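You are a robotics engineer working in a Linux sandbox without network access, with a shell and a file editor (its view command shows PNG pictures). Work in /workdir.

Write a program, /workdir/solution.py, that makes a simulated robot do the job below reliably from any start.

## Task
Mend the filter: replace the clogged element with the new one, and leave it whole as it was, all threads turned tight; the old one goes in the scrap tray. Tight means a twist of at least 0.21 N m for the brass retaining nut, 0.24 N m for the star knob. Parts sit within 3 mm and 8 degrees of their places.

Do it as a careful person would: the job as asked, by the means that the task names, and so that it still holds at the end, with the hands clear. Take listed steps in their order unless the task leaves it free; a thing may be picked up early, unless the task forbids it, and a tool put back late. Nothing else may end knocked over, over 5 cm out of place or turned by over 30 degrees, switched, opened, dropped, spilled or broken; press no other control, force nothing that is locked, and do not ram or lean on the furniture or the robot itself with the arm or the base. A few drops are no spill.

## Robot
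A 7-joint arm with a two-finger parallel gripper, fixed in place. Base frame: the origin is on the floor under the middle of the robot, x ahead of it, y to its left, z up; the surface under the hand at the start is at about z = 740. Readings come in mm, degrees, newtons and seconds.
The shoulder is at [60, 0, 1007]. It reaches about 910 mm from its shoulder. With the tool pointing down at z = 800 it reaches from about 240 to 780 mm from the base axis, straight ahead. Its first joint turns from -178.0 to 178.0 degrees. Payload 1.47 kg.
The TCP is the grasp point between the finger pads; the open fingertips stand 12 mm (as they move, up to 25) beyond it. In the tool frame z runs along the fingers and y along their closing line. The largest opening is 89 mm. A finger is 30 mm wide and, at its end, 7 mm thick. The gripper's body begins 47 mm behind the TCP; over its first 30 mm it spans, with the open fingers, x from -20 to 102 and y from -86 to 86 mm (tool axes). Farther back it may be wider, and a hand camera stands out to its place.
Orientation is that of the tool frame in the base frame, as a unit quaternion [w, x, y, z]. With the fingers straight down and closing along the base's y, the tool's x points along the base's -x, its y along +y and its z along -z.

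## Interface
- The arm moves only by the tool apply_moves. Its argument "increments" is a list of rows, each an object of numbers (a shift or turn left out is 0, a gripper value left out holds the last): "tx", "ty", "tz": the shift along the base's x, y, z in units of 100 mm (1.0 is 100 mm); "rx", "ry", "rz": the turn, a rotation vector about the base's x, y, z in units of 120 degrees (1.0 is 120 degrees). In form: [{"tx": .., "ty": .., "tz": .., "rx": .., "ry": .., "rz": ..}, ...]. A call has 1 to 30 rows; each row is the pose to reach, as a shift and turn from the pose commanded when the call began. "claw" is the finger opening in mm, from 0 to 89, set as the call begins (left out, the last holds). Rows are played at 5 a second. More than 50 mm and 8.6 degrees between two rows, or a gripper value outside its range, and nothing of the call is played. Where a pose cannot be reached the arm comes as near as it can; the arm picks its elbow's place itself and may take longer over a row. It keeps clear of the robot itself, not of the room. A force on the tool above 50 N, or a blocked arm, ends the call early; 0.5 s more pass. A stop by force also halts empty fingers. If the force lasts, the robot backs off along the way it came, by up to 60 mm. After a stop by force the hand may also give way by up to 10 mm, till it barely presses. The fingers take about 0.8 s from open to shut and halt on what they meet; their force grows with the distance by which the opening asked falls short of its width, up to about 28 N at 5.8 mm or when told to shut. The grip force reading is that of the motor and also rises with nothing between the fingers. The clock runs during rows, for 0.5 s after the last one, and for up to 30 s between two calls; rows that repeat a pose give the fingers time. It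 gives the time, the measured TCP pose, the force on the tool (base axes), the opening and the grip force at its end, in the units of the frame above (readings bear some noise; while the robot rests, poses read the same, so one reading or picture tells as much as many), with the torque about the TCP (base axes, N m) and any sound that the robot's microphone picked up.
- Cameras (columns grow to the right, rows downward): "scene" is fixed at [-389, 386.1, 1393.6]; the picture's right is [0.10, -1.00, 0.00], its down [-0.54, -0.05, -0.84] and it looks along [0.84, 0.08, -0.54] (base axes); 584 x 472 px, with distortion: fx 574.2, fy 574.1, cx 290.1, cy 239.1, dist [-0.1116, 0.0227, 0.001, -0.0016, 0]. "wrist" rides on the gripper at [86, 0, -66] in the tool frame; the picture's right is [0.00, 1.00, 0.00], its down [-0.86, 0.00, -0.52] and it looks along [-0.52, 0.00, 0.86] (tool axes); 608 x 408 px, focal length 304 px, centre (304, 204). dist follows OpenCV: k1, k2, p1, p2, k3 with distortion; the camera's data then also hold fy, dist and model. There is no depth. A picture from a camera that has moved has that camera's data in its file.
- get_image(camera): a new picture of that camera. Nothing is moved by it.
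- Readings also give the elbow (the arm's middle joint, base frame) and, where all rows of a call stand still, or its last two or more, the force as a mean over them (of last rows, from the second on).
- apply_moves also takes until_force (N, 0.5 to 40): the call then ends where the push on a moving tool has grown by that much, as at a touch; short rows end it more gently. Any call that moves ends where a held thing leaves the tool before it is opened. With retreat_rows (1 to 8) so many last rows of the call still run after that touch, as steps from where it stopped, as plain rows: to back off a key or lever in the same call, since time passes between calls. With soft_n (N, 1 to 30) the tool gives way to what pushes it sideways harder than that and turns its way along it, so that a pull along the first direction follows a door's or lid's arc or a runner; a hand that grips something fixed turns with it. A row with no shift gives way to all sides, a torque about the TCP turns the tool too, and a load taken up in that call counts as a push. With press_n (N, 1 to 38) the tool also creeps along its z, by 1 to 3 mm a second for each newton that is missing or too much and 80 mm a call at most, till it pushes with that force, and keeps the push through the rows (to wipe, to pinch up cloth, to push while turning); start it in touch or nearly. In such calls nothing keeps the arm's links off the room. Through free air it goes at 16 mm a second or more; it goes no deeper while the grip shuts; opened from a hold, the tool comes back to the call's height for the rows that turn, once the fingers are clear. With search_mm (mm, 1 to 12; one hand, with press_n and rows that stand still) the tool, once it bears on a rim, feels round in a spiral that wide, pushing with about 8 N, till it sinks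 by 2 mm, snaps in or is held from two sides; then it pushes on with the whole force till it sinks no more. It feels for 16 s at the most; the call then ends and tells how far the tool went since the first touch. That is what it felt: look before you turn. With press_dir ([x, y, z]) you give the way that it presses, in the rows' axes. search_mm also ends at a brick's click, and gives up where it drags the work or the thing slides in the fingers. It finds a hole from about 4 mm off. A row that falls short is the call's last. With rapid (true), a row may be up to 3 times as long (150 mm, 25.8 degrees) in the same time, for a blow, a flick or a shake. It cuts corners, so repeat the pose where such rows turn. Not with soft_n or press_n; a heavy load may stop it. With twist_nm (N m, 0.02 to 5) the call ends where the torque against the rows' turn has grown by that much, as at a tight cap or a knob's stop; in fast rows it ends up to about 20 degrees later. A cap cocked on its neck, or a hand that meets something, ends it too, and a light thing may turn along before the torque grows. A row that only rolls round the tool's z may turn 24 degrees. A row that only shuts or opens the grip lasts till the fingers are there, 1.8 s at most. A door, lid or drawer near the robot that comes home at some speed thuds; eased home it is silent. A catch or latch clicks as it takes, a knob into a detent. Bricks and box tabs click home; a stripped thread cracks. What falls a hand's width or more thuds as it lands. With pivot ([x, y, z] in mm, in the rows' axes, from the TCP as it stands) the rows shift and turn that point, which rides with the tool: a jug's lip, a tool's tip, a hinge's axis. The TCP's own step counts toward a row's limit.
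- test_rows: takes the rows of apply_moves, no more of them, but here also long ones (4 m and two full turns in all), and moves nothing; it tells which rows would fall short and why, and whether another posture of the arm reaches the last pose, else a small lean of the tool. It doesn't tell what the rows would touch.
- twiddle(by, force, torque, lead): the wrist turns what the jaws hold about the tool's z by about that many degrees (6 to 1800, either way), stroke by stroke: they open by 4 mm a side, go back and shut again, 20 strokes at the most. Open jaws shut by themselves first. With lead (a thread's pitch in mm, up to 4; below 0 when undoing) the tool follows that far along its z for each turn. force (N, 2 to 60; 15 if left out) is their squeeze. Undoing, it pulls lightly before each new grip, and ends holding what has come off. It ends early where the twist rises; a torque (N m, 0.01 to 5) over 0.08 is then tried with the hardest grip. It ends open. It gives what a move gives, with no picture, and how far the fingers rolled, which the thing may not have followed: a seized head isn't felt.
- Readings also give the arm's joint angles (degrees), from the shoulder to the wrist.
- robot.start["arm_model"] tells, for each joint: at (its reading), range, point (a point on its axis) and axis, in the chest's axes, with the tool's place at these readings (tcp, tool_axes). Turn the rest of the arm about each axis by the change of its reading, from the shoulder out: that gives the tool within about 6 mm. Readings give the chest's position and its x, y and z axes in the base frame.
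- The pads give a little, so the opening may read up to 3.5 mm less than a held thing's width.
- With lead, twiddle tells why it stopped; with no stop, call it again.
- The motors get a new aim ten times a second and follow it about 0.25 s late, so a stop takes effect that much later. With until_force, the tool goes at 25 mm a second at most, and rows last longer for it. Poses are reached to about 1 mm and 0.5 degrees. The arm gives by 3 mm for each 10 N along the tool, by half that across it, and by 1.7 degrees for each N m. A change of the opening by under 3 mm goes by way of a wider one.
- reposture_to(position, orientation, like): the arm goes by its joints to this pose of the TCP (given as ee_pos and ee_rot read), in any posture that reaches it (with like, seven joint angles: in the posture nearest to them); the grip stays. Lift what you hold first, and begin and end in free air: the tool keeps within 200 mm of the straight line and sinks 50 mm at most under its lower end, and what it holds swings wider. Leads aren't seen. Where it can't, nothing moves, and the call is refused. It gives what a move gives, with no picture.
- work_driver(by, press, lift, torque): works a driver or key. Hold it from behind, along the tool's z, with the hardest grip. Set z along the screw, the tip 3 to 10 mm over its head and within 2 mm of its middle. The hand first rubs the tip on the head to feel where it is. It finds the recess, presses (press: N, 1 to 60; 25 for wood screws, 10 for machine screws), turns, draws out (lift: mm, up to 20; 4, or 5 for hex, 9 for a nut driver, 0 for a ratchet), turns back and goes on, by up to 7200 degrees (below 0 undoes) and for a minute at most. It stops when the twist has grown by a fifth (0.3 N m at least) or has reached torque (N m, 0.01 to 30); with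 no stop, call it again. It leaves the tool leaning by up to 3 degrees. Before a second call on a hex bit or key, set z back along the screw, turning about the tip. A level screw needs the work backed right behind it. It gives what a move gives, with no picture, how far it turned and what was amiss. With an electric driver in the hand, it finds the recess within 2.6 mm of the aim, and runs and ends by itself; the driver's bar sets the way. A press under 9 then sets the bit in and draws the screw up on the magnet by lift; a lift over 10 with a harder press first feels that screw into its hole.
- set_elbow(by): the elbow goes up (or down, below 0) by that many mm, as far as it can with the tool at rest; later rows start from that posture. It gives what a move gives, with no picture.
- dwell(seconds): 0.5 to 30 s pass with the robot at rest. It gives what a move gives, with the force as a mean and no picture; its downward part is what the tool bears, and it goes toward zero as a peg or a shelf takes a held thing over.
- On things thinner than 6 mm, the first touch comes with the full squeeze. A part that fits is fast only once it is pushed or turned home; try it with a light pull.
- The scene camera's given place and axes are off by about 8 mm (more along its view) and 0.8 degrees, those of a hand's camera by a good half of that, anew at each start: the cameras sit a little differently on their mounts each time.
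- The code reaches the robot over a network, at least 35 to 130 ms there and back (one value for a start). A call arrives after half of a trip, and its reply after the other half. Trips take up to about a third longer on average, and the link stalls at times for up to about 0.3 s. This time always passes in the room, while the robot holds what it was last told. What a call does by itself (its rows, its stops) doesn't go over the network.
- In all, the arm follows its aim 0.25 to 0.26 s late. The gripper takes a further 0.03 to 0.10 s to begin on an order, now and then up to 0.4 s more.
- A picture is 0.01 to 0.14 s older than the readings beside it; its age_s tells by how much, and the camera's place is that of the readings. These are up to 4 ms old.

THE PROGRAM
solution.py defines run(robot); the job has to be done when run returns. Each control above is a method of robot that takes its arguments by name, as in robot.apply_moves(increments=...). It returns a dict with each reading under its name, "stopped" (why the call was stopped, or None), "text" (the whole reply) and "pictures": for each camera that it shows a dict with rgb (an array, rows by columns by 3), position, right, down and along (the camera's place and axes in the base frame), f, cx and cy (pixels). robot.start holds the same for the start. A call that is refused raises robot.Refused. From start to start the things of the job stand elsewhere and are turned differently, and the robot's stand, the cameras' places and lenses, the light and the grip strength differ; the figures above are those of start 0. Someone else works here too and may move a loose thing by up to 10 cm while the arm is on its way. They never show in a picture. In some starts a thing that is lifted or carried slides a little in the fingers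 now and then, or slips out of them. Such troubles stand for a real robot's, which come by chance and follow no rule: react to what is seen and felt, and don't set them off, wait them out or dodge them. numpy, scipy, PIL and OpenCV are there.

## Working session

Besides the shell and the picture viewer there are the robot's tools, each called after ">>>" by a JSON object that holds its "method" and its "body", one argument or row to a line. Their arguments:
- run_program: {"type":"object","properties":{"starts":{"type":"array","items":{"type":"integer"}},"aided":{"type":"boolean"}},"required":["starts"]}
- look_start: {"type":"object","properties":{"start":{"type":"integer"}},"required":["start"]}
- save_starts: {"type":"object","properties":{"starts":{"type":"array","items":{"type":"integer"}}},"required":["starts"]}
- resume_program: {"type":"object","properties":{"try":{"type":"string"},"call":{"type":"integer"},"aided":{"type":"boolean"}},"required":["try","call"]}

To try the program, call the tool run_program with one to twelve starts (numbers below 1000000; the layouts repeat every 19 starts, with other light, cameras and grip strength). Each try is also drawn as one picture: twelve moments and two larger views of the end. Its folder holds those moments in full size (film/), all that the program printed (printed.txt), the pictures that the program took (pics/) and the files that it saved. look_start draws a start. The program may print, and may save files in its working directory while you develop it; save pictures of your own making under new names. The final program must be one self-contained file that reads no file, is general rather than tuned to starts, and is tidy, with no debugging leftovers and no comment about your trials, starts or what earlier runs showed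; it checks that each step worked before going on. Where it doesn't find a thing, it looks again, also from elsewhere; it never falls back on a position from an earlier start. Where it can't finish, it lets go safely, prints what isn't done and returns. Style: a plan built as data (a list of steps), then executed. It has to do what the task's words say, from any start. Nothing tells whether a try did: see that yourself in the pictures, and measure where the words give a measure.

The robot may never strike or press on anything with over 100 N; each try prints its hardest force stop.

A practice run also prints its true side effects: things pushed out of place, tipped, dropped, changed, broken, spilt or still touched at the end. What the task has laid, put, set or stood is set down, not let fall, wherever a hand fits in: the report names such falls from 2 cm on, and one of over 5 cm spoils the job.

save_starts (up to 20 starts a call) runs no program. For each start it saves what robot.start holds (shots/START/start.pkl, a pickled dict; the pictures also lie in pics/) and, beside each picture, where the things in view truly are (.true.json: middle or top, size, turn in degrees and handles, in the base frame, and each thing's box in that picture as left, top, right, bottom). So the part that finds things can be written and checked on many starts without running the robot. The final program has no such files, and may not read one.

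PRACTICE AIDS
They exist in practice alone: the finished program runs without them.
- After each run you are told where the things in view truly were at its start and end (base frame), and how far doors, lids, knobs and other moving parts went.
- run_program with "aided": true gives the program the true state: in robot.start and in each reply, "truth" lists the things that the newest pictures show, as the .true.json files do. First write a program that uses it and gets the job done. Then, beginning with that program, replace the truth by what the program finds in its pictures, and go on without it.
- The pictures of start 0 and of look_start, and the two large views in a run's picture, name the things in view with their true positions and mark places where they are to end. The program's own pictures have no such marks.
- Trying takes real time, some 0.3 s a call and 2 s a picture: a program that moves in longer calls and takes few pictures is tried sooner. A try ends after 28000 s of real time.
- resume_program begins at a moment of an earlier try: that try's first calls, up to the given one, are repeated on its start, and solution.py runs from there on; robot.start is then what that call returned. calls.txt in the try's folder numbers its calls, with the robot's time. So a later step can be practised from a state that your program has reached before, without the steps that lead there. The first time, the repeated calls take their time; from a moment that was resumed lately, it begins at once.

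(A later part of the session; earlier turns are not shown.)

```bash
cd /workdir; cat my/p3_world.py
```

```text
# ---------------------------------------------------------------------------------------------
# The things of the job. Heights count from the kit board's top.
# ---------------------------------------------------------------------------------------------

TABLE = -18
ROD_TIP = 142

# Scores from which a thing counts as seen: where it is known to be, in a new place, and beyond doubt.
LIKELY, FOUND, CERTAIN = 0.4, 0.5, 0.62

PLATE = Solid(rectangle(150, 110), [(0.7, 0, "grey"), (1, 0, "grey"), (1, 9.5, "grey"), (0.7, 9.5, None)],
              backdrop="wood")
TRAY = Solid(rectangle(119, 119), [(0, 0, "red"), (1, 0, "red"), (1, 30, "red"), (0.6, 30, "red"), (0, 30, None)])
HOUSING = Solid(circle(28.7), [(0.9, 32, "teal"), (1, 32, "teal"), (1, 120.2, "teal"), (0.95, 122, "teal"),
                               (0.6, 122, None)])


@dataclass(eq=False)
class Thing:
    """Something loose. Its pose is that of the middle of its foot, with z along its axis."""
    name: str
    solid: Solid
    hull: tuple                 # (radius, height) of the rims that it can rest on
    tilts: tuple = (0,)         # of its axis when it rests
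    period: int = 0             # the turn about its axis after which it looks the same; 0 if round
    riders: tuple = ()          # corners of convex bodies on it that hide part of its solid
    pose: Pose = None

    @property
    def radius(self):
        return max(r for r, _ in self.hull)

    @property
    def height(self):
        return max(z for _, z in self.hull)

    @property
    def middle(self):
        return UP * self.height / 2

    @property
    def centre(self):
        return self.pose.to_world(self.middle)

    @property
    def tilt(self):
        return angle_between(self.pose.axis, UP)

    def corners(self, pose):
        """Points a little outside its surface."""
        return pose.to_world(self.solid.points + 1.5 * unit(self.solid.points - self.middle))

    def stature(self, tilt):
        """How high its centre is over the surface when it rests at this tilt."""
        sin, cos = abs(np.sin(np.radians(tilt))), np.cos(np.radians(tilt))
        return max(r * sin + (self.height / 2 - z) * cos for r, z in self.hull)

    def moved(self, pose, rows):
        """Its pose after a shift and a turn about its centre, from six numbers or rows of six."""
        centre = pose.to_world(self.middle)
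        return Pose.of(rows).shifted(centre) @ pose.shifted(-centre)

    def pushed(self, pose, rows):
        """Its pose after a level shift and turn, from x, y and angle or rows of these."""
        return self.moved(pose, np.insert(rows, [2, 2, 2], 0, axis=-1))

    def unhidden(self, view, pose):
        return view.without([pose.to_world(rider) for rider in self.riders])

    def judge(self, pose, views):
        """Fit a rough pose to the pictures' edges. Returns a score from 0 to 1 and the fitted pose."""
        def adjusted(x):
            return self.pushed(pose @ Pose.of([0, 0, 0, 0, 0, x[3]]), x[:3])

        views = [self.unhidden(view, pose) for view in views]
        x, _ = fit_edges([self.solid], views, lambda x, view: view.camera.inverse() @ adjusted(x), (2, 2, 4, 4))
        fitted = adjusted(x)
        scores = [self.solid.match(view, self.moved(fitted, np.zeros((1, 6))), 0.5)[0]
                  * self.solid.sharpness(view, fitted) for view in views]
        return np.prod(scores) ** (0.5 / len(views)), fitted


@dataclass(eq=False)
class Part(Thing):
    """A part of the filter. All of them go over its centre rod."""
    width: float = 0            # between the jaws
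    pinch: float = 0            # where on its axis the pads bear
    seat: float = 0             # height of its foot when fitted
    pitch: float = 0            # of its thread
    tight: float = 0            # the least twist, N m
    reversible: bool = False

    @property
    def thread_start(self):
        return self.seat + 6 * self.pitch

    def either_way(self):
        """The poses that stand for how it lies."""
        return [self.pose, self.flipped(self.pose)] if self.reversible else [self.pose]

    def flipped(self, pose):
        return pose @ Pose.of([0, 0, self.height, 0, 180, 0])


def element(name, paper):
    solid = Solid(circle(19.9), [(0.35, 0, "grey"), (1, 0, "grey"), (1, 4, paper), (1, 52, "grey"),
                                 (1, 56, "grey"), (0.35, 56, None)],
                  [(5.2, 54, 1), (5.2, 2, -1), (20, 52, 0), (19.6, 6, 0)])
    return Part(name, solid, ((20, 0), (20, 56)), (0, 90), width=39.5, pinch=49, seat=38, reversible=True)


def make_parts():
    knob = Solid(circle(18.6, lobes=3.2), [(0.5, 7.5, "black"), (1, 9.5, "black"), (1, 20.3, "black"),
                                           (0.87, 23, "black"), (0, 23, None)], [(9, 0, -1), (3, 0, -1)], (9, 7))
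    cover = Solid(circle(28.7), [(0.9, 0, "teal"), (1, 0, "teal"), (1, 88.2, "teal"), (0.95, 90, "cool"),
                                 (0.17, 90, None)], [(4.9, 90, 1), (25.7, 0, -1), (28.7, 85, 0)])
    nut = Solid(circle(16.1), [(0.6, 5, "yellow"), (0.96, 5, "yellow"), (1, 5.7, "yellow"), (1, 16.3, "yellow"),
                               (0.96, 17, "yellow"), (0.38, 17, None)], [(6, 17, 1), (9.5, 0, -1), (6, 0, -1)], (9.5, 5))
    return {
        "knob": Part("star knob", knob, ((8, 0), (17, 9), (17, 23)), (0, 40, 90, 180), 72,
                     width=34.3, pinch=14, seat=122, pitch=1.0, tight=0.24),
        "cover": Part("cover", cover, ((29, 0), (29, 90)), (0, 90, 180), width=58, pinch=66, seat=32),
        "nut": Part("retaining nut", nut, ((9.5, 0), (16, 5), (16, 17)), (0, 90, 180),
                    width=31, pinch=14.5, seat=94, pitch=1.5, tight=0.21),
        "old": element("clogged element", "dark"),
        "new": element("new element", "yellow"),
    }


class Block:
    """An obstacle: a rectangle with rounded corners, drawn out along its pose's z. Distances to it
    count `leeway` times, so that the fingers may come close to the surface they work on."""

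    def __init__(self, pose, size, height, radius=0.0, leeway=1.0, bears=True):
        self.pose, self.height, self.radius, self.leeway, self.bears = pose, height, radius, leeway, bears
        self.half = np.array(size) / 2
        self.bulky = radius + self.half.min() > 10

    def level_gap(self, points):
        side = abs(self.pose.to_local(points)[..., :2]) - self.half
        return np.linalg.norm(np.maximum(side, 0), axis=-1) + np.minimum(side.max(-1), 0) - self.radius

    def gap(self, points):
        level = self.level_gap(points)
        upward = abs((points - self.pose.p) @ self.pose.axis - self.height / 2) - self.height / 2
        return np.where((level > 0) & (upward > 0), np.hypot(level, upward), np.maximum(level, upward))


class Bench:
    """The work place as last seen. Its frame lies on the kit board where the filter was found, with
    x along the board and y away from the robot."""

    def __init__(self, frame, parts):
        self.frame, self.parts = frame, parts
        riders = [np.array(list(product((-x, x), (-y, y), (10, top))))
                  for x, y, top in ((38, 38, 33), (66, 8, 30), (26, 26, 130))]
        self.filter = Thing("filter", PLATE, ((55, 0), (55, 9.5)), period=180, riders=riders, pose=frame)
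        self.tray = Thing("scrap tray", TRAY, ((60, 0), (60, 30)), period=90)
        self.ground = [Block(self.at(0, 0, TABLE - 50), (4000, 4000), 50, leeway=6),
                       Block(self.at(0, 20, TABLE), (540, 300), -TABLE, leeway=6)]
        self.neighbours = [Block(self.at(-650, 100, TABLE), (600, 500), 28, bears=False),
                           Block(self.at(-730, 100, TABLE), (600, 500), 120, bears=False)]
        self.leaflet = []

    def at(self, x, y, z):
        return self.frame @ Pose.of([x, y, z, 0, 0, 0])

    def height_of(self, p):
        return p[2] - self.frame.p[2]

    def rod(self, height):
        """The point of the filter's rod at this height."""
        return at_height(self.filter.pose.p, self.frame.p[2] + height)

    def on_rod(self, thing):
        return thing in self.parts and thing.pose is not None and level_distance(thing.centre, self.rod(0)) < 6

    def in_tray(self, part):
        return abs(self.tray.pose.to_local(part.centre)[:2]).max() < 50

    def put(self, thing, pose):
        """Note a thing's new pose. What is on the filter's rod goes along with the filter."""
        for part in self.parts:
            if thing is self.filter and self.on_rod(part):
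                part.pose = part.pose.shifted(at_height(pose.p - thing.pose.p, 0))
        thing.pose = pose

    def obstacles(self, but=None):
        """What stands in the way of the hand, or of the thing `but`."""
        blocks = self.ground + self.neighbours + self.leaflet
        if but in (self.filter, self.tray):
            return blocks
        plate = self.filter.pose
        blocks += [Block(plate, (150, 110), 10, leeway=4), Block(plate, (70, 70), 32, leeway=2),
                   Block(plate, (130, 14), 29, leeway=2, bears=False), Block(plate, (0, 0), ROD_TIP, 6, bears=False)]
        for part in self.parts:
            if part is not but and part.pose is not None:
                blocks.append(Block(part.pose, (0, 0), part.height, part.radius, bears=self.on_rod(part)))
        if self.tray.pose is not None:
            blocks.append(Block(self.tray.pose, (120, 120), 4, leeway=6))
            for side in range(4):
                wall = self.tray.pose @ Pose.of([*58 * direction(90 * side), 0, 0, 90 * side])
                blocks.append(Block(wall, (4, 120), 30, leeway=2, bears=False))
        return blocks

    def floor(self, points, but=None):
        """The height of the surface under the points."""
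        return np.max([np.where(b.level_gap(points) < 0, b.pose.p[2] + b.height, 0)
                       for b in self.obstacles(but) if b.bears], axis=0)

    def clearance(self, points, radii=0.0, but=None):
        return min(((b.gap(points) - radii) * b.leeway).min() for b in self.obstacles(but))

    def resting(self, thing, rows, tilt):
        """The poses of a thing at rest, from rows of x, y, heading and the turn about its own axis."""
        centres = np.c_[rows[:, :2], np.zeros(len(rows))]
        centres[:, 2] = self.floor(centres, thing) + thing.stature(tilt)
        R = Rotation.from_euler("ZYZ", np.insert(rows[:, 2:], 1, tilt, axis=1), degrees=True).as_matrix()
        return Pose((centres - R @ thing.middle)[:, None], R)

    def grid(self, xs, ys):
        return self.frame.to_world(np.array([(x, y, 0.0) for x in xs for y in ys]))

    def free_spots(self, part):
        """Places on the board, best first: roomy, near the filter, in easy reach and away from the
        table's edges, which run along the board's front and right side."""
        spots = self.grid(range(-225, 226, 25), range(-90, 131, 22))
        reach = np.linalg.norm((spots - SHOULDER)[:, :2], axis=1)
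        cost = 0.2 * np.linalg.norm(spots - self.rod(0), axis=1) + np.maximum(abs(reach - 480) - 110, 0)
        x, y, _ = self.frame.to_local(spots).T
        cost += np.maximum(x - 120, 0) + np.maximum(20 - y, 0)
        crowding = []
        for block in self.obstacles(part)[len(self.ground):]:
            room = block.gap(spots + UP * 8) - part.radius
            wanted = 55 + 0.6 * max(part.height, min(block.height, 90)) / block.leeway
            crowding.append(np.where(room < 15, np.inf, np.maximum(wanted - room, 0) ** 2 / 30))
        cost += np.max(crowding, axis=0)
        return [spots[i] for i in np.argsort(cost) if np.isfinite(cost[i])]

    # -- Finding things in pictures

    def mark_leaflet(self, views):
        """Add the leaflet to the obstacles. It leans back from the line where paper meets wood."""
        def lines(rows):
            return Pose.of(np.c_[rows[:, :2], np.tile([self.frame.p[2] + TABLE, 0, 0], (len(rows), 1)), rows[:, 2]])

        def score(rows, coarse):
            def seen(view, colour, behind):
                points = lines(rows).to_world(np.array([(x, behind, 0) for x in range(-205, 206, 10)]))
                return lookup(view.colours[colour] * view.clear, view.pixels(view.camera.to_local(points)))
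            d = 3 + 12 * coarse
            return np.max([seen(v, "paper", d) * seen(v, "wood", -d) - seen(v, "wood", d) / 2 for v in views],
                          axis=0).mean(1)

        along = heading(self.frame.R[:, 0])
        seeds = [(x, y, along + h) for x, y, _ in self.grid(range(-200, 201, 50), range(150, 400, 12))
                 for h in range(-30, 31, 5)]
        row, value = climb(score, seeds, (25, 25, 3), brood=60)
        if value > 0.15:
            sheet = lines(row[None])[0] @ Pose.of([0, 0, 0, 54, 0, 0]) @ Pose.of([0, 165, -200, 0, 0, 0])
            self.leaflet = [Block(sheet, (430, 330), 200, bears=False)]

    def in_sight(self, eye, points, but):
        """Which of the points, of shape (n, 1, 3), no bulky thing hides from the eye."""
        rays = points + unit(eye - points) * np.arange(0, 200, 20)[:, None]
        return np.min([b.gap(rays).min(1) for b in self.obstacles(but) if b.height > 30 and b.bulky], axis=0) > 0

    def agreement(self, thing, poses, views, slack):
        """How well the views show the thing at each of the poses that have room and are in sight."""
        centres = poses.to_world(thing.middle[None])
        room = np.min([b.gap(centres)[:, 0] for b in self.obstacles(thing)], axis=0)
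        scores = [thing.solid.match(view, poses, slack) * self.in_sight(view.camera.p, centres, thing)
                  for view in views]
        return np.mean(scores, axis=0) * (room > min(map(thing.stature, thing.tilts)) - 2)

    def search(self, thing, views, spots, spacing):
        """The likeliest pose near any of the spots for each way that a thing can rest."""
        for tilt in thing.tilts:
            headings = np.arange(0, 360, 20) if tilt % 180 else [0]
            spins = np.arange(0, thing.period, 18) if thing.period else [0]
            centres = self.resting(thing, np.c_[spots, np.zeros(len(spots))], tilt).to_world(thing.middle[None])
            around = centres + np.c_[circle(0.6 * thing.radius, 6), np.zeros(6)]
            tint = np.mean([view.share(thing.solid.colours, around) for view in views], axis=0)
            best = [spots[i, :2] for i in np.argsort(-tint)[:6000 // len(headings) // len(spins)] if tint[i] > 0.3]
            seeds = [(*spot, *angles) for spot in best for angles in product(headings, spins)]
            if seeds:
                row, _ = climb(
                    lambda rows, coarse: self.agreement(thing, self.resting(thing, rows, tilt), views, spacing * coarse),
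                    seeds, (spacing / 2, spacing / 2, 8 if tilt % 180 else 0, 8 if thing.period else 0), keep=16)
                yield self.resting(thing, row[None], tilt)[0]

    def search_propped(self, thing, pose, views):
        """The likeliest pose near a resting one, should the thing be propped up on something."""
        def poses(rows):
            return thing.moved(pose, np.c_[rows[:, :2], abs(rows[:, 2]), rows[:, 3:]])

        row, _ = climb(lambda rows, coarse: self.agreement(thing, poses(rows), views, 4 * coarse),
                       np.zeros((16, 6)), (4, 4, 5, 15, 15, 15), rounds=8, keep=16, brood=50)
        return poses(row[None])[0]

    def search_near(self, thing, view):
        """The likeliest pose of a thing that has at most been pushed a little."""
        view = thing.unhidden(view, thing.pose)
        seeds = list(product(range(-16, 17, 4), range(-16, 17, 4), range(-24, 25, 12)))
        row, _ = climb(lambda rows, coarse: thing.solid.match(view, thing.pushed(thing.pose, rows), 4 * coarse),
                       seeds, (2, 2, 6))
        return thing.pushed(thing.pose, row)

    def search_rod(self, part, view):
        """The likeliest pose of a part on the rod."""
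        def poses(rows):
            zero = np.zeros((len(rows), 2))
            return Pose.of(np.c_[zero, np.maximum(rows[:, 0], part.seat), zero, rows[:, 1]]).shifted(self.rod(0))

        seeds = [(z, spin) for z in range(int(part.seat), ROD_TIP + 2, 3) for spin in range(0, part.period + 1, 12)]
        row, _ = climb(lambda rows, coarse: part.solid.match(view, poses(rows), 3 * coarse),
                       seeds, (1.5, 6 if part.period else 0))
        return poses(row[None])[0]

    def best_guess(self, thing, views, spots, spacing):
        """The score and the pose that best explain the views, of all near the spots."""
        poses = list(self.search(thing, views, spots, spacing))
        if thing in self.parts and level_distance(spots.T, self.rod(0)).min() < spacing:
            poses += [self.search_rod(thing, view) for view in views]
        score, best = best_of([thing.judge(pose, views) for pose in poses])
        if thing not in self.parts or len(views) == 1 or best is None:
            return score, best
        if score < CERTAIN:
            propped = [thing.judge(self.search_propped(thing, pose, views), views) for pose in poses]
            score, best = best_of([(score, best)] + [(value - 0.08, pose) for value, pose in propped])
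        if abs(best.axis[2]) < 0.5:
            score, best = best_of([thing.judge(pose, views) for pose in (best, thing.flipped(best))])
        return score, best

    def recognise(self, thing, view, needed=LIKELY):
        """Whether the view shows a thing about where and as it was. If so, its pose is updated."""
        if self.on_rod(thing) and not self.recognise(self.filter, view):
            return False
        search = self.search_rod if self.on_rod(thing) else self.search_near
        score, pose = thing.judge(search(thing, view), [view])
        if score > needed:
            self.put(thing, pose)
        return score > needed


def find_housing(view, spots, spacing):
    """The bench frame that best explains a teal can on a dark plate on wood, and its score."""
    def frames(rows):
        return Pose.of(np.c_[rows[:, :2], np.tile([spots[0, 2], 0, 0], (len(rows), 1)), rows[:, 2]])

    def score(rows, coarse):
        can, plate = (solid.match(view, frames(rows), spacing * coarse) for solid in (HOUSING, PLATE))
        wood = view.share(["wood"], frames(rows).to_world(np.c_[rectangle(180, 140, 6), np.zeros(24)]))
        return np.sqrt(can * plate) * wood

    teal = view.share(["teal"], spots[:, None] + np.c_[circle(15, 6), np.tile([70, 110], 3)])
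    seeds = [(p[0], p[1], outward(p) - 90 + h) for p in spots[teal > 0.4] for h in range(-75, 76, 15)]
    if not seeds:
        return None, 0.0
    row, value = climb(score, seeds, (spacing / 2, spacing / 2, 6))
    return frames(row[None])[0], value
```

```bash
cd /workdir; cat my/p4_job.py
```

```text
# ---------------------------------------------------------------------------------------------
# The job
# ---------------------------------------------------------------------------------------------

BOARD_TOP = 758.0       # first guess; the filter's pictures give the true height
TWIST = 0.4             # N m, what both threads are tightened to
IN_LINE = 12            # degrees between a part's axis and the fingers that count as in line
PLAY = 18               # how much wider than a part the fingers open to take it
STROKE = 216            # degrees of one turn of the wrist on a thread
NUDGES = [(0, 0), (0, 0), *circle(1.1, 5), (0, 0), *circle(2.1, 9)]     # where a part feels for the rod


def lean(held):
    """The angle, about the closing line, between a held part's axis and the fingers."""
    return np.degrees(np.arctan2(-held.axis[0], -held.axis[2]))


class Job:
    def __init__(self, robot):
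        self.robot, self.arm = robot, Arm(robot)
        self.mount = self.arm.pose.inverse() @ camera_pose(robot.start["pictures"]["wrist"])
        self.parts = make_parts()
        self.bench = None
        self.held = None        # the part in the hand
        self.in_hand = None     # its pose in the tool's frame

    @property
    def load(self):
        """The held part's pose."""
        return self.arm.pose @ self.in_hand

    # -- Moving

    def move(self, *goals, **options):
        """Move, and make sure that what is held stays. Returns whether an asked-for touch came."""
        stopped = self.arm.move(*goals, **options)
        if self.held and (self.arm.gap < self.held.width - 8 or "left the" in (stopped or "")):
            part, self.held = self.held, None
            raise Trouble(f"the {part.name} slipped out of the fingers")
        if stopped and "until_force" not in options:
            raise Trouble(f"the arm was stopped: {stopped}")
        return bool(stopped)

    def clearance(self, poses, gaps=None, but=None, loaded=True):
        """How far the arm, and what it holds, stay from all else at these poses."""
        spheres = hand_spheres(gaps or [self.arm.gap])
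        if self.held and loaded:
            spheres = np.r_[spheres, np.insert(self.in_hand.to_world(self.held.solid.points[::3]), 3, 0, axis=1)]
        spheres = np.concatenate([np.r_[np.c_[q.to_world(spheres[:, :3]), spheres[:, 3]], forearm_spheres(q)]
                                  for q in poses])
        return self.bench.clearance(spheres[:, :3], spheres[:, 3], but)

    def travel(self, goal, settle=2):
        """Go to a pose by the lowest way that is clear."""
        def raised(pose, z):
            pose = pose.at_height(max(z, pose.p[2]))
            for _ in range(30):
                if stretch(pose) > 628:
                    pose = pose.shifted(-5 * direction(outward(pose.p)))
            return pose

        start = self.arm.aim
        needed = min(18, self.clearance([start, goal]) - 2)
        heights = np.arange(max(start.p[2], goal.p[2]), 1180, 20)
        for route in [[goal]] + [[raised(start, z), raised(goal, z), goal] for z in heights]:
            poses = self.arm.path(route, 15)
            if not poses or min(map(stretch, poses)) > 200 and self.clearance(poses) > needed:
                self.move(*route, settle=settle)
                return
        raise Trouble("there is no clear way for the arm")

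    def open_to(self, gap):
        if abs(self.arm.gap - gap) > 3:
            self.arm.grip(gap)

    # -- Looking

    def picture(self):
        """The hand camera's view, less the fingers."""
        tool = self.arm.pose
        view = View(self.robot.get_image(camera="wrist")["pictures"]["wrist"], tool @ self.mount, tool)
        return view.without([tool.to_world(finger) for finger in finger_hulls(self.arm.gap)])

    def look(self):
        """The hand camera's view past the fingers and what they hold."""
        return self.picture().without([self.held.corners(self.load)] if self.held else [])

    def views(self, wishes, but=None):
        """Pictures from those viewpoints, each a target, distance, facing and pitch, that can be had."""
        if not self.held:
            self.open_to(89)
        ray = self.mount.R @ unit(np.array([0, -0.3 if self.held else 0, 1]))
        for target, distance, facing, wished in wishes:
            for pitch in sorted(range(0, 41, 10), key=lambda pitch: abs(pitch - wished)):
                pose = tool_pose(target, facing, pitch)
                pose = pose.shifted(-pose.R @ (self.mount.p + distance * ray))
                if (within_reach(pose) and stretch(pose) > 300 and self.clearance([pose]) > 25
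                        and (not but or self.bench.in_sight((pose @ self.mount).p, target[None, None], but))):
                    self.travel(pose)
                    yield self.look()
                    break

    def overviews(self):
        """Pictures of the bench from one side after the other."""
        away = heading(self.bench.frame.R[:, 1])
        return self.views((self.bench.at(x, y, 0).p, distance, away + aside, 20) for x, y, distance, aside in (
            (0, 60, 430, 0), (-170, 110, 330, 35), (170, 60, 330, -35), (-120, -40, 330, -70),
            (120, -40, 330, 70), (0, 170, 330, 0), (-200, 200, 330, 90), (200, 200, 330, -90)))

    def examine(self, thing, point):
        """Look at a point from three sides. Returns whether the thing is there; if so, notes how it lies."""
        views = []
        for asides in ((100, 80, 120, 60), (0, 25, -25), (-100, -80, -120, -60)):
            wishes = ((point, distance + 2 * thing.radius, outward(point) + aside, 0)
                      for aside, distance in product(asides, (150, 220)))
            views += islice(self.views(wishes, thing), 1)
        spots = point + [(x, y, 0) for x, y in product(range(-20, 21, 5), repeat=2)]
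        score, pose = self.bench.best_guess(thing, views, spots, 5) if views else (0, None)
        if score > FOUND:
            self.bench.put(thing, pose)
        return score > FOUND

    def seek(self, thing):
        """Search the whole bench for a thing, and examine whatever looks like it."""
        spacing = int(np.clip(thing.radius / 2.5, 7, 16))
        spots = self.bench.grid(range(-350, 371, spacing), range(-180, 361, spacing))
        for view in chain([self.look()], self.overviews()):
            score, pose = self.bench.best_guess(thing, [view], spots, spacing)
            if score > LIKELY:
                point = pose.to_world(thing.middle)
                if self.examine(thing, point):
                    return
                spots = spots[level_distance(spots.T, point) > 20]
        raise Trouble(f"the {thing.name} is nowhere to be seen")

    def find(self, thing, needed=LIKELY):
        """Update a thing's pose: from where the hand is, else from all round its place, else seek it."""
        if thing.pose is not None:
            if self.bench.recognise(thing, self.look(), needed):
                return
            if self.bench.on_rod(thing):
                self.find(self.bench.filter)
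            if self.examine(thing, thing.centre):
                return
        self.seek(thing)

    def inspect(self):
        """Measure how the held part sits between the fingers: most likely as it did, else sunk
        straight down, and only if the picture plainly says so shifted and tilted anyhow."""
        part, view = self.held, self.picture()
        down = unit(-view.tool.R[2] * [1, 0, 1])
        hinge = Pose(self.in_hand.to_world(UP * part.pinch), turn(swing(UP, down)))

        def sitting(x):
            """From a shift across, sideways and down, a tilt between the pads and a spin."""
            slide, spin = np.insert(x[..., :4], [3, 4], 0, axis=-1), np.insert(x[..., 4:], [0] * 5, 0, axis=-1)
            return hinge @ Pose.of(slide) @ (hinge.inverse() @ self.in_hand @ Pose.of(spin))

        def score(rows, coarse):
            return part.solid.match(view, view.tool @ sitting(rows), 2 * coarse)

        def fitted(across, sunk, tilts, odds):
            seeds = np.array(list(product(across, [0], sunk, tilts, range(0, max(part.period, 1), 18))))
            free = seeds.std(0) > 0
            row, _ = climb(score, seeds, free * (2, 0, 2, 4, 8))
            x, _ = fit_edges([part.solid], [view], lambda x, _: self.mount.inverse() @ sitting(row + x),
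                             np.where(free, (1, 1, 1, 1.5, 3), (0.7, 0.4, 0.2, 0.3, 3)), (3, 2))
            value = score((row + x)[None], 0.25)[0] * part.solid.sharpness(view, view.tool @ sitting(row + x))
            return odds * value, sitting(row + x)

        sunk = range(-12, int(part.height / 3) + 16, 4)
        value, pose = best_of([fitted([0], [0], [0], 1), fitted([0], sunk, [0], 0.92),
                               fitted(range(-12, 13, 4), sunk, range(-32, 33, 8), 0.68)])
        if value < 0.06:
            raise Trouble(f"the {part.name} does not sit well in the fingers")
        self.in_hand = pose

    # -- Finding the filter

    def sightings(self):
        """Pictures that may show the filter: the fixed camera's, and the hand's from all round."""
        first = outward(self.arm.pose.p)
        for bearing in (first, 45, 0, 90, -45, -90):
            if bearing != first:
                self.move(tool_pose(at_height(SHOULDER + 430 * direction(bearing), 1130), bearing, 20), settle=2)
            picture = self.robot.get_image(camera="scene")["pictures"]["scene"]
            yield View(picture, camera_pose(picture))
            yield self.look()

    def find_filter(self):
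        """Find the filter roughly, then measure it and the hand camera's mount together."""
        self.open_to(89)
        self.move(self.arm.aim.at_height(max(self.arm.aim.p[2], 1120)))
        everywhere = np.array([(x, y, BOARD_TOP) for x in range(-400, 900, 12) for y in range(-850, 850, 12)])
        for view in self.sightings():
            frame, score = find_housing(view, everywhere, 12)
            if score < 0.13:
                continue
            above = tool_pose(at_height(frame.p, 1120), outward(frame.p), 10)
            try:
                self.arm.straighten(above)
            except self.robot.Refused:
                self.move(above)
            self.move(above, settle=2)
            frame, score = find_housing(self.look(), everywhere[np.linalg.norm(everywhere - frame.p, axis=1) < 90], 8)
            if score > 0.2:
                self.calibrate(frame)
                return
        raise Trouble("the filter is nowhere to be seen")

    def calibrate(self, frame):
        views = []
        for aside, ahead, height, pitch in ((100, -30, 240, 14), (90, 0, 178, 0), (0, 35, 195, -18),
                                            (-90, 0, 178, 0), (-100, -30, 240, 14)):
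            facing = outward(frame.p) + aside
            self.move(tool_pose(frame.p + ahead * direction(facing) + height * UP, facing, pitch), settle=3)
            views.append(self.look())

        def relative(x, view):
            return (view.tool @ self.mount @ Pose.of(x[4:])).inverse() @ frame @ Pose.of([*x[:3], 0, 0, x[3]])

        x, share = fit_edges([PLATE, HOUSING], views, relative, (5, 5, 3, 2, 5, 5, 5, 0.6, 0.6, 0.6),
                             reaches=(20, 14, 8, 4, 3, 2))
        if share < 0.5:
            raise Trouble("the filter's outline does not fit its pictures")
        self.mount = self.mount @ Pose.of(x[4:])
        self.bench = Bench(frame @ Pose.of([*x[:3], 0, 0, x[3]]), list(self.parts.values()))
        for name in ("knob", "cover", "nut", "old"):
            self.parts[name].pose = self.bench.at(0, 0, self.parts[name].seat)

    def survey(self):
        """Find the leaflet, the tray and the new element."""
        self.bench.mark_leaflet(list(islice(self.overviews(), 1)))
        for thing in (self.parts["new"], self.bench.tray):
            self.find(thing)

    # -- Picking up and setting down

    def pinching(self, part, pose, facing, pitch, offset=0):
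        """The tool pose that pinches a part resting at `pose`, with the fingertips off the surface
        and, if it is to be stood up from this hold, short of its foot."""
        angle = abs(lean(tool_pose(UP, facing, pitch).inverse() @ pose))
        pinch = part.pinch if angle < IN_LINE else min(part.pinch, 0.7 * part.height)
        tool = tool_pose(pose.to_world(UP * pinch), facing, pitch) @ Pose.of([offset, 0, -14, 0, 0, 0])
        floor = pose.to_world(part.middle) - UP * part.stature(angle_between(pose.axis, UP))
        for point, normal in [(floor, UP)] + [(pose.p, pose.axis)] * int(angle < 60):
            tips = tool.to_world(fingertips(part.width))
            tool = tool.shifted(normal * max(0, 3.5 - ((tips - point) @ normal).min()))
        return tool

    def has_room(self, tool, part, slack, play=PLAY):
        """Whether the hand, open by `play` more than the part's width, can come to this pose along its fingers."""
        way = [tool, tool.backed(30), tool.backed(60)]
        return all(map(within_reach, way)) and self.clearance(way, [part.width, part.width + play], part, False) > slack

    def plan_grasp(self, part, suits):
        """The tool pose that pinches a part as nearly in line with it as there is room for, and the
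        opening for it; None if there is none. In tight places the pads grip off their middle."""
        usual = self.rod_facing() if self.bench.on_rod(part) else outward(part.centre)
        if abs(part.pose.axis[2]) < 0.9:
            facings = heading(part.pose.axis) + np.array([0, 180])
        elif part.period:
            facings = heading(part.pose.R[:, 0]) + np.arange(18, 360, 36)
        else:
            facings = usual + np.arange(0, 360, 15)
        options = []
        for pose, facing, pitch in product(part.either_way(), facings, range(-40, 61, 5)):
            tool = tool_pose(pose.p, facing, pitch)
            angle = abs(lean(tool.inverse() @ pose))
            if (angle < 100 or not part.reversible) and suits(tool):
                options.append((angle + abs(wrap(facing - usual)) / 12, pose, facing, pitch))
        options.sort(key=lambda option: option[0])
        for slack, play, offsets in ((14, PLAY, [0]), (4, PLAY, [0]), (1, 8, [0, 8, -8])):
            for (_, *option), offset in product(options, offsets):
                tool = self.pinching(part, *option, offset)
                if self.has_room(tool, part, slack, play):
                    return tool, part.width + play
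        return None, None

    def approach(self, part):
        """Bring the open fingers round a part, checking on the way that it is still there. One that
        is hidden from close by, but is found again in the same place, is taken by touch."""
        if part.pose is None:
            self.find(part)
        barred, confirmed = [], False
        for _ in range(6):
            grasp, opening = self.plan_grasp(part, lambda tool: all(turned(tool, other) > 25 for other in barred))
            if grasp is None:
< truncated lines 291-334 >
... self.approach(part)
        if part.pitch and self.bench.on_rod(part):
            self.unscrew(part)
        else:
            self.shut_on(part)
        self.take(part)

    def release(self, pose):
        """Let go of the held part, which is to rest at this pose, back off and see where it is."""
        part, self.held = self.held, None
        part.pose = pose
        self.arm.grip(part.width + 14)
        self.move(self.arm.aim.backed(60), step=20, settle=2)
        if abs(lean(self.in_hand)) < IN_LINE or not self.examine(part, part.centre):
            self.find(part, LIKELY if self.bench.on_rod(part) else CERTAIN)

    def carrying(self, centre, facing, tilt=0.0):
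        """The tool pose that puts the held part's centre at a point, with its axis at this tilt."""
        tool = tool_pose(centre, facing, tilt - lean(self.in_hand))
        return tool.shifted(-tool.R @ self.in_hand.to_world(self.held.middle))

    def putting(self, spot, facing, tilt):
        """The tool pose at which the held part, or else a fingertip, meets the surface at a spot."""
        floor = self.bench.floor(spot)
        tool = self.carrying(at_height(spot, floor + self.held.stature(tilt)), facing, tilt)
        return tool.shifted(UP * max(0, floor - tool.to_world(fingertips(self.held.width))[:, 2].min()))

    def plan_rest(self, spots, for_good):
        """The spot, facing and tilt at which to rest the held part: as upright as can be and,
        unless it is to stay there, with room for a better hold."""
        part = self.held
        tilts = [sign * tilt for tilt in part.tilts if tilt % 90 == 0 for sign in (1, -1)[:1 + bool(tilt)]]
        for tilt in (tilt for tilt in tilts if -46 < tilt - lean(self.in_hand) < 61):
            for slack, spot, aside in product((14, 4), spots[:40], sorted(range(-105, 106, 15), key=abs)):
                facing = outward(spot) + aside
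                tool = self.putting(spot, facing, tilt)
                if not (self.has_room(tool.shifted(UP * 2.5), part, slack) and within_reach(tool.shifted(UP * 20))
                        and self.clearance([tool.shifted(UP * 5)]) > slack):
                    continue
                if tilt == 0 or for_good or self.has_room(
                        self.pinching(part, tool @ self.in_hand, facing + 180 * (tilt < 0), 60), part, slack):
                    return spot, facing, tilt
        raise Trouble(f"there is no place to set the {part.name} down")

    def set_down(self, spots, for_good=False):
        """Lower the held part onto the first of the spots that has room, till it touches."""
        part = self.held
        for _ in range(5):
            spot, facing, tilt = self.plan_rest(spots, for_good)
            self.travel(self.putting(spot, facing, tilt).shifted(UP * 25))
            self.inspect()
            if self.plan_rest(spots, for_good)[2] != tilt:
                continue
            goal = self.putting(spot, facing, tilt)
            touched = (self.move(goal.shifted(UP * 8), step=5, until_force=3)
                       or self.move(goal.shifted(-UP * 8), step=2.5, until_force=3))
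            if touched and self.arm.pose.p[2] < goal.p[2] + 6:
                rest = self.carrying(at_height(spot, self.bench.floor(spot) + part.stature(tilt)), facing, tilt)
                self.release(rest @ self.in_hand)
                return
            self.move(self.arm.aim.shifted(UP * 30), step=20)
            before = self.in_hand.p
            self.inspect()
            if touched and np.linalg.norm(self.in_hand.p - before) < 4:
                spots = [other for other in spots if level_distance(other, spot) > part.radius]
        raise Trouble(f"the {part.name} finds no rest")

    # -- Putting a part on the rod

    def rod_facing(self):
        """The facing at which the hand camera looks along the filter's plate."""
        along = heading(self.bench.filter.pose.R[:, 0])
        return min((along, along + 180), key=lambda facing: abs(wrap(facing - outward(self.bench.rod(0)) - 10)))

    def over_rod(self, foot):
        """The tool pose that holds the part on the rod's axis with its foot at this height."""
        return self.carrying(self.bench.rod(foot) + self.held.middle, self.rod_facing())

    def has_good_hold(self):
        """Whether the held part can be taken all the way down the rod as it sits in the fingers."""
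        part = self.held
        return abs(lean(self.in_hand)) < IN_LINE and self.clearance(
            [self.over_rod(part.thread_start)], [part.width, part.width + 14], loaded=False) > 1.5

    def bring_over_rod(self, part):
        """Hold a part over the rod's tip, setting it down for a new hold as often as it takes."""
        for _ in range(8):
            self.pick(part)
            if self.has_good_hold():
                self.travel(self.over_rod(ROD_TIP + 14))
                self.inspect()
                self.find(self.bench.filter)
                if self.has_good_hold():
                    self.travel(self.over_rod(ROD_TIP + 14), settle=0)
                    return
            self.set_down(self.bench.free_spots(part))
        raise Trouble(f"the {part.name} does not get in line with the fingers")

    def lower_onto_rod(self, part):
        """Lower the part to its seat or its thread. Where it catches, measure again and try beside."""
        foot = ROD_TIP + 2
        for x, y in NUDGES:
            above = self.over_rod(foot + 3).shifted([x, y, 0])
            rise = min(2 * level_distance(above.p, self.arm.aim.p), 20)
            if foot < ROD_TIP + 2 or rise > 8:
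                above = above.shifted(UP * rise)
                self.move(self.arm.aim.at_height(above.p[2]), step=5, until_force=12)
            self.move(above, step=5, settle=2, until_force=8)
            goal = self.over_rod(part.thread_start - 9).shifted([x, y, 0])
            touched = self.move(goal, step=3, until_force=7)
            self.inspect()
            self.bench.recognise(self.bench.filter, self.look())
            foot = self.bench.height_of(self.load.p)
            if touched and foot < part.thread_start + 2.5 and level_distance(self.load.p, self.bench.rod(0)) < 4:
                return
            if not self.has_good_hold():
                break
        raise Trouble(f"the {part.name} does not go over the rod")

    # -- Threads

    def regrip(self, part, wrist):
        """Take a new hold of a part on the rod, with the wrist near this angle."""
        self.open_to(part.width + 13)
        angle = wrist_angle(self.arm.aim) - wrist
        if part.period:
            angle = 36 * round(angle / 36)
        if abs(angle) > 5:
            self.arm.roll(angle)
        hold = self.bench.rod(self.bench.height_of(part.pose.p) + part.pinch + 14)
        self.move(tool_pose(hold, attitude(self.arm.aim)[0]), step=5, settle=2)
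        self.shut_on(part)

    def stroke(self, part, angle, **options):
        """Turn a gripped part along its thread. Returns whether the twist ended the stroke."""
        height = self.bench.height_of(part.pose.p)
        rise = np.clip(height + part.pitch * angle / 360, part.seat, max(height, part.thread_start)) - height
        stopped = self.arm.roll(angle, rise, **options)
        part.pose = part.pose @ Pose.of([0, 0, rise, 0, 0, angle])
        return bool(stopped)

    def is_threaded(self, part):
        """Pull lightly on a gripped part."""
        before = self.arm.pose.p[2]
        if self.move(self.arm.aim.shifted(UP * 4.5), step=1.5, until_force=5):
            return True
        if self.arm.pose.p[2] < before + 1.2:
            self.move(self.arm.aim.shifted(-UP * 4.5), step=1.5)
            return True
        part.pose = part.pose.shifted(UP * 4.5)
        return False

    def unscrew(self, part):
        for _ in range(20):
            self.regrip(part, STROKE / 2)
            self.stroke(part, STROKE)
            near_the_end = self.bench.height_of(part.pose.p) > part.thread_start - 0.4 * part.pitch
            if near_the_end and not self.is_threaded(part):
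                return
        raise Trouble(f"the {part.name} does not come off its thread")

    def start_thread(self, part):
        """Turn a part under light pressure till its thread has caught."""
        for _ in range(5):
            self.regrip(part, -STROKE / 2)
            self.stroke(part, -STROKE, pace=12, press_n=3, twist_nm=0.15)
            if self.is_threaded(part):
                return
            self.move(self.arm.aim.shifted(-UP * 4.5), step=1.5, until_force=3)
            part.pose = part.pose.at_height(self.bench.rod(part.thread_start)[2])
        raise Trouble(f"the thread of the {part.name} does not catch")

    def run_down(self, part):
        """Turn a part down to its seat, slowly at the end."""
        for _ in range(20):
            self.regrip(part, -STROKE / 2)
            near = self.bench.height_of(part.pose.p) - part.seat < 1.7 * part.pitch
            if self.stroke(part, -STROKE, pace=8 if near else 22, twist_nm=0.12):
                return
        raise Trouble(f"the {part.name} does not come to a stop")

    def tighten(self, part):
        """Turn in small steps till the twist is reached or the fingers slip."""
        for _ in range(3):
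            self.arm.grip(part.width + 13)
            idle = self.arm.twist
            self.regrip(part, -STROKE / 4)
            twists = []
            while len(twists) < 30 and max(twists, default=0) < TWIST:
                self.arm.roll(-4)
                twists.append(self.arm.twist - idle)
            if max(twists) > 1.3 * part.tight:
                return
        raise Trouble(f"the {part.name} does not get tight")

    # -- The steps of the plan

    def take_off(self, name):
        """Take a part off the filter and rest it on the board."""
        part = self.parts[name]
        self.pick(part)
        self.set_down(self.bench.free_spots(part))
        if self.bench.on_rod(part):
            raise Trouble(f"the {part.name} is still on the filter")

    def scrap(self, name):
        part, tray = self.parts[name], self.bench.tray
        try:
            self.pick(part)
        except Trouble:
            if part.pose is not None and self.bench.in_tray(part):
                return
            raise
        self.travel(self.carrying(tray.centre + UP * 110, outward(tray.centre), lean(self.in_hand)))
        self.find(tray)
        self.set_down([tray.pose.to_world(np.array([x, y, 0])) for x, y in product((0, -22, 22), repeat=2)], True)
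        self.check_tray(name)

    def check_tray(self, name):
        part = self.parts[name]
        self.find(self.bench.tray)
        self.find(part)
        if not self.bench.in_tray(part):
            raise Trouble(f"the {part.name} is not in the tray")

    def is_fitted(self, part, height):
        return self.bench.on_rod(part) and self.bench.height_of(part.pose.p) < height + 3.5

    def check_fitted(self, part, height):
        if not self.is_fitted(part, height):
            raise Trouble(f"the {part.name} does not sit where it should on the filter")

    def put_on(self, name):
        """Lower a part over the rod till it rests on its seat or on the start of its thread."""
        part = self.parts[name]
        self.bring_over_rod(part)
        self.lower_onto_rod(part)
        self.release(self.load)
        self.check_fitted(part, part.thread_start)

    def screw_tight(self, name):
        part = self.parts[name]
        if not self.is_fitted(part, part.thread_start):
            self.put_on(name)
        self.approach(part)
        self.check_fitted(part, part.thread_start)
        self.start_thread(part)
        self.run_down(part)
        self.tighten(part)
        self.arm.grip(part.width + 14)
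        self.move(self.arm.aim.backed(60), step=20, settle=2)
        self.find(part)
        self.check_fitted(part, part.seat)

    def stand_back(self):
        """Leave the hand above the bench, and see from there that the old element is still in the tray."""
        next(self.overviews(), None)
        try:
            self.check_tray("old")
        except Trouble:
            self.scrap("old")
        next(self.overviews(), None)

    # -- When a step goes wrong

    def put_away(self):
        """Rest the held part on the board: with care if that works, else by touch alone."""
        part = self.held
        rise = max(0, ROD_TIP + 14 - self.bench.height_of(self.load.p))
        self.move(self.arm.aim.shifted(UP * rise), step=5, until_force=15)
        try:
            self.set_down(self.bench.free_spots(part))
        except Trouble:
            if self.held:
                spot = self.bench.free_spots(part)[0]
                self.travel(tool_pose(spot + UP * (part.height + 50), outward(spot)))
                self.move(self.arm.aim.at_height(spot[2]), step=3, until_force=3)
                self.held = None

    def back_off(self):
        """Get the hand empty and into free air."""
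        with suppress(Trouble, self.robot.Refused):
            self.move(settle=3)
            if self.held:
                self.put_away()
        if self.held:
            self.arm.move(self.arm.aim.shifted(-UP * 300), step=4, until_force=3)
            self.held = None
        self.arm.grip(min(89, max(self.arm.gap + 14, 50)))
        self.arm.move(self.arm.aim.backed(30), step=5, until_force=15)

    def give_up(self):
        self.arm.move(self.arm.aim.at_height(max(1000, self.arm.aim.p[2])), step=5, until_force=15)


@dataclass
class Step:
    aim: str
    action: callable
    arguments: tuple = ()


PLAN = [
    Step("find the filter", Job.find_filter),
    Step("find the new element and the tray", Job.survey),
    Step("unscrew the star knob", Job.take_off, ("knob",)),
    Step("lift the cover off", Job.take_off, ("cover",)),
    Step("unscrew the retaining nut", Job.take_off, ("nut",)),
    Step("put the clogged element in the scrap tray", Job.scrap, ("old",)),
    Step("put the new element on", Job.put_on, ("new",)),
    Step("put the retaining nut on", Job.put_on, ("nut",)),
    Step("turn the retaining nut tight", Job.screw_tight, ("nut",)),
    Step("put the cover on", Job.put_on, ("cover",)),
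    Step("put the star knob on", Job.put_on, ("knob",)),
    Step("turn the star knob tight", Job.screw_tight, ("knob",)),
    Step("check the result with the hand clear", Job.stand_back),
]


def carry_out(job, step, attempts=6):
    for _ in range(attempts):
        try:
            step.action(job, *step.arguments)
            return True
        except (Trouble, job.robot.Refused) as trouble:
            print(f"{step.aim}: {trouble}")
            job.back_off()
    return False


def run(robot):
    job = Job(robot)
    for i, step in enumerate(PLAN):
        if not carry_out(job, step):
            job.give_up()
            print("Not done: " + "; ".join(left.aim for left in PLAN[i:]))
            return
    print("The filter has its new element and both threads are tight.")
```

```bash
cd /workdir; sed -n 283,340p my/p4_job.py; cat my/dev_tail.py; cat my/t26.py; cat my/rlib.py; ls runs | tail -30; nproc
```

```text
        """Bring the open fingers round a part, checking on the way that it is still there. One that
        is hidden from close by, but is found again in the same place, is taken by touch."""
        if part.pose is None:
            self.find(part)
        barred, confirmed = [], False
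        for _ in range(6):
            grasp, opening = self.plan_grasp(part, lambda tool: all(turned(tool, other) > 25 for other in barred))
            if grasp is None:
                raise Trouble(f"the {part.name} lies where the hand cannot get at it")
            self.open_to(opening)
            self.travel(grasp.backed(60))
            before, touched = part.centre, False
            if not confirmed:
                self.find(part)
                grasp, opening = self.plan_grasp(part, lambda tool: turned(tool, self.arm.aim) < 20)
            if grasp is not None and np.linalg.norm(grasp.backed(60).p - self.arm.aim.p) < 15:
                self.open_to(opening)
                self.travel(grasp.backed(45), settle=0)
                before = part.centre
                touched = self.move(grasp, step=5, settle=2, until_force=5)
                if not touched and (confirmed or self.bench.recognise(part, self.look())
                                    and level_distance(part.centre, before) < 3):
                    return
                self.move(grasp.backed(60), step=20, settle=2)
                self.find(part)
            confirmed = level_distance(part.centre, before) < 3
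            if touched and confirmed:
                barred.append(grasp)
        raise Trouble(f"the fingers do not get round the {part.name}")

    def shut_on(self, part):
        opening = self.arm.gap
        if abs(self.arm.grip(0) - part.width) > 4:
            self.arm.grip(opening)
            raise Trouble(f"the fingers missed the {part.name}")

    def take(self, part):
        """Lift a part clear of the rod or the surface. The shut fingers have centred and squared it."""
        rise = ROD_TIP + 12 - self.bench.height_of(part.pose.p) if self.bench.on_rod(part) else 25
        seen = min((self.arm.pose.inverse() @ pose for pose in part.either_way()), key=lambda q: q.axis[2])
        squared = turn(swing(seen.axis, seen.axis * [1, 0, 1])) @ seen.R
        self.in_hand = Pose(seen.to_world(UP * part.pinch) * [1, 0, 1] - part.pinch * squared[:, 2], squared)
        self.held, part.pose = part, None
        if self.move(self.arm.aim.shifted(UP * rise), step=5, until_force=12):
            self.move(self.arm.aim.shifted(-UP * rise), step=4, until_force=15)
            self.release(self.load)
            raise Trouble(f"the {part.name} does not come free")

    def pick(self, part):
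        if self.held is part:
            return
        self.approach(part)
        if part.pitch and self.bench.on_rod(part):
            self.unscrew(part)
        else:
            self.shut_on(part)
        self.take(part)



# ======================= development harness (not part of the final file) =======================
import pickle as _pk, time as _tm, sys as _sys
_N={'knob':'star knob','cover':'filter cover','nut':'brass retaining nut','old':'clogged element','new':'element','filter':'filter head'}
_S=dict(n=0,calls=0,truth={},log=open('log.txt','w'),job=None,pic=None)
def _L(*a):
    j=_S['job']; print(f"[{_S['calls']} t{j.arm.state['t']:.0f}]" if j else '',*a,file=_S['log'],flush=True)
class _Rob:
    def __init__(s,r): s.r=r; s.start=r.start; s.Refused=r.Refused
    def __getattr__(s,n):
        f=getattr(s.r,n)
        def g(**k):
            r=f(**k); _S['calls']+=1
            if n=='get_image':
                _S['pic']=list(r['pictures'].values())[0]; _S['truth']={t['name']:t for t in r.get('truth',[]) if 'centre' in t}
            else:
                o={a:b for a,b in k.items() if a!='increments'}
                if r.get('stopped') or 'press_n' in k or 'sound' in r['text'] or n!='apply_moves':
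                    _L('  CALL',n,o if n=='apply_moves' else '',r['ee_pos'],'F',r['ft_force'],'T',r['wrist_torque'][2],'gap',r['finger_gap'],'|',r['stopped'],'|',' '.join(l for l in r['text'].split('\n') if not l.split(':')[0] in('t','ee_pos','ee_rot','ft_force','wrist_torque','finger_gap','grip_force','joint angles','elbow','chest position','chest axes','truth','mean force'))[:400])
                _S.setdefault('trace',[]).append((r['t'],o,r['ee_pos'],r['ee_rot'],r['ft_force'],r['wrist_torque'],r['finger_gap'],r['grip_force'],r['joint angles'],r['stopped']))
            return r
        return g
def _key(job,th):
    for k,p in job.parts.items():
        if p is th: return k
    return 'tray' if th.name=='scrap tray' else 'filter'
def _err(job,th,pose):
    t=_S['truth'].get(_N.get(_key(job,th),'scrap tray'))
    if pose is None or t is None: return 'no truth' if pose is not None else None
    return f"err {(pose.to_world(th.middle)-t['centre']).round(1)} tilt {angle_between(pose.axis,UP):.1f}/{t['tilt']}"
def _wrap(cls,name,after=None,before=None):
    f=getattr(cls,name)
    def g(s,*a,**k):
        if before: before(s,*a,**k)
        r=f(s,*a,**k)
        if after: after(s,r,*a,**k)
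        return r
    setattr(cls,name,g)
def _look(j,v):
    _S['n']+=1; who='/'.join(_sys._getframe(i).f_code.co_name for i in (4,3)).replace('g/',''); d=dict(_S['pic']); T=lambda q:None if q is None else (q.p,q.R)
    d.update(p=v.tool.p,R=v.tool.R,gap=j.arm.gap,truth=_S['truth'],mount=T(j.mount),bench=T(j.bench and j.bench.frame),parts={k:T(p.pose) for k,p in j.parts.items()},tray=T(j.bench and j.bench.tray.pose),filter=T(j.bench and j.bench.filter.pose),
      leaflet=T(j.bench.leaflet[0].pose) if j.bench and j.bench.leaflet else None,held=j.held and _key(j,j.held),in_hand=T(j.in_hand),who=who,call=_S['calls'])
    _pk.dump(d,open(f"v{_S['n']:03d}.pkl",'wb'))
_wrap(Job,'picture',_look)
def _judge(th,r,p,v): _S.setdefault('sc',[]).append((round(float(r[0]),2),round(angle_between(r[1].axis,UP))))
_wrap(Thing,'judge',_judge)
def _rec(b,r,th,v,*a):
    j=_S['job']; k=_key(j,th); sc=_S.pop('sc',[None])[-1]
    if k=='filter':
        t=_S['truth'].get('filter head'); _S['fil']=f"(filter {sc and sc[0]} at {b.frame.to_local(th.pose.p)[:2].round(1)} e{t and round(level_distance(t['centre'],th.pose.p),1)})"
        if _sys._getframe(2).f_code.co_name=='recognise' and r: return
    _L(f"v{_S['n']} recognise",k,r,sc,*([] if k=='filter' else [_err(j,th,th.pose),th.pose is not None and b.frame.to_local(th.pose.p).round(1)]),_S.pop('fil',''))
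_wrap(Bench,'recognise',_rec)
_wrap(Bench,'best_guess',lambda b,r,th,vs,*a:_L(f"v{_S['n']} guess{len(vs)}",_key(_S['job'],th),round(r[0],2),_S.pop('sc',None),_err(_S['job'],th,r[1]),r[1] and b.frame.to_local(r[1].to_world(th.middle)).round()))
_climb=climb
def climb(*a,**k):
    r=_climb(*a,**k); _S['climb']=r[1]; return r
_fh=find_housing
def find_housing(*a):
    r=_fh(*a); _L('housing',r[0] and (r[0].p.round(1),round(heading(r[0].R[:,0]),1)),round(r[1],2)); return r
_wrap(Job,'inspect',lambda j,r:_L(f"v{_S['n']} inspect",_key(j,j.held),round(_S['climb'],2),'was',_S['was'],'now',j.in_hand.p.round(1),round(lean(j.in_hand),1),_err(j,j.held,j.arm.pose@j.in_hand),'gap',j.arm.gap),lambda j:_S.update(was=(j.in_hand.p.round(1),round(float(lean(j.in_hand)),1))))
_wrap(Job,'calibrate',lambda j,r,f:_L('calibrated',j.bench.frame.p.round(2),round(heading(j.bench.frame.R[:,0]),2),j.mount.p.round(2),_S['truth'].get('filter cover',{}).get('centre')))
_wrap(Job,'plan_grasp',lambda j,r,p,s:_L('grasp',_key(j,p),*([None] if r[0] is None else [r[0].p.round(1),'wrist',round(wrist_angle(r[0])),'lean',round(lean(r[0].inverse()@p.pose)),'play',round(r[1]-p.width)])))
_wrap(Job,'plan_rest',lambda j,r,s,g:_L('rest',j.bench.frame.to_local(r[0]).round(),round(wrap(outward(r[0])-r[1])),r[2]))
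_wrap(Job,'stroke',lambda j,r,p,a,**k:_L('stroke',_key(j,p),a,k,r,'h',round(j.bench.height_of(p.pose.p),1),'F',j.arm.force,'T',j.arm.twist,'gap',j.arm.gap))
_wrap(Arm,'roll',lambda a,r,x,*_,**k:abs(x)<5 and _L('  tw',a.twist))
_co=carry_out
def carry_out(job,step):
    _L('==== STEP',step.aim); _S['job']=job
    r=_co(job,step); _pk.dump(_S.get('trace'),open('trace.pkl','wb')); return r
_print=print
def print(*a,**k):
    if 'file' not in k: _L('PRINT',*a)
    _print(*a,**k)
_run=run
def run(robot):
    np.set_printoptions(legacy='1.25',suppress=True)
    _run(_Rob(robot)); print('t',_S['job'].arm.state['t'],'calls',_S['calls'],'pics',_S['n'])
# all three-view guesses again
exec(open('my/rlib.py').read())
import collections
seen=collections.Counter(); t0=time.time()
for run in sys.argv[1:]:
  for run in sorted(glob.glob('runs/'+run)):
    for line in open(f'{run}/log.txt'):
        m=re.search(r' v(\d+) guess3 (\w+) ([\d.]+).*\[ *(-?\d+)\. +(-?\d+)\. +(-?\d+)\.\]$',line.strip())
        if not m: continue
        n=int(m[1]); k=m[2]; R=[restore(f'{run}/v{i:03d}.pkl',True) for i in (n-2,n-1,n)]; j=R[0][0]; th=j.things[k]
        t=next((r[2]['truth'][NAMES[k]] for r in R if NAMES[k] in r[2]['truth']),None); pt=j.bench.frame.to_world(np.array([float(m[i]) for i in (4,5,6)]))
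        hit=t is not None and level_distance(pt,t['centre'])<20; key=(run,k,tuple(t['centre']) if hit else (round(pt[0]/25),round(pt[1]/25))); seen[key]+=1; seen[run,hit]+=seen[key]==1
        if seen[key]>1 or not hit and seen[run,hit]>5: continue
        s,p=j.bench.best_guess(th,[r[1] for r in R],pt+[(x,y,0) for x,y in product(range(-20,21,5),repeat=2)],5)
        print(run[5:],n,k,'was',m[3],'now',round(s,2),(f"e{np.linalg.norm(p.to_world(th.middle)-t['centre']):.1f} tilt {angle_between(p.axis,UP):.0f}/{t['tilt']}" if hit else 'FALSE'),flush=True)
print(time.time()-t0)
import pickle,json,time,sys,glob,re
for f in ('p1_motion','p2_vision','p3_world','p4_job'): exec(open(f"{__import__('os').environ.get('SRC','/workdir/my')}/{f}.py").read())
_t=open('/workdir/my/tlib.py').read(); exec(_t[_t.index('np.set_print'):])
NAMES={'knob':'star knob','cover':'filter cover','nut':'brass retaining nut','old':'clogged element','new':'element','tray':'scrap tray','filter':'filter head'}
def restore(f,past=False):
    d=pickle.load(open(f,'rb')); j=Job.__new__(Job); U=lambda q:None if q is None else Pose(q[0].copy(),q[1].copy())
    j.parts=make_parts(); j.mount=U(d['mount']); j.bench=Bench(U(d['bench']),list(j.parts.values()))
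    for k,p in j.parts.items(): p.pose=U(d['parts'][k])
    j.bench.tray.pose=U(d['tray'])
    if d['leaflet']: j.bench.leaflet=[Block(U(d['leaflet']),(430,330),200,bears=False)]
    j.held=d['held'] and j.parts[d['held']]; j.in_hand=U(d['in_hand']); T=Pose(d['p'],d['R'])
    v=View(d,T@j.mount,T)
    v=v.without([T.to_world(q) for q in finger_hulls(d['gap'])])
    if d.get('filter'): j.bench.filter.pose=U(d['filter'])
    if j.held and past: v=v.without([j.held.corners(T@j.in_hand)])
    j.look=lambda:v; j.things=dict(j.parts,tray=j.bench.tray,filter=j.bench.filter)
    return j,v,d
def events(run,kind):
    for line in open(f'{run}/log.txt'):
        m=re.search(r' v(\d+) '+kind+r' (\w+)',line)
        if m: yield f'{run}/v{int(m[1]):03d}.pkl',m[2]
def label(im,t):
    cv2.putText(im,t,(4,16),0,.5,(0,0,255),1,cv2.LINE_AA); return im
014_start2
014_start3
014_start7
015_start1
015_start10
015_start14
015_start2
015_start3
015_start5
015_start7
015_start9
016_start14
016_start2
016_start7
017_start1
017_start5
017_start9
018_start10
018_start11
018_start12
018_start13
018_start15
018_start17
018_start6
018_start7
018_start9
019_start1
019_start13
019_start5
019_start9
2
```

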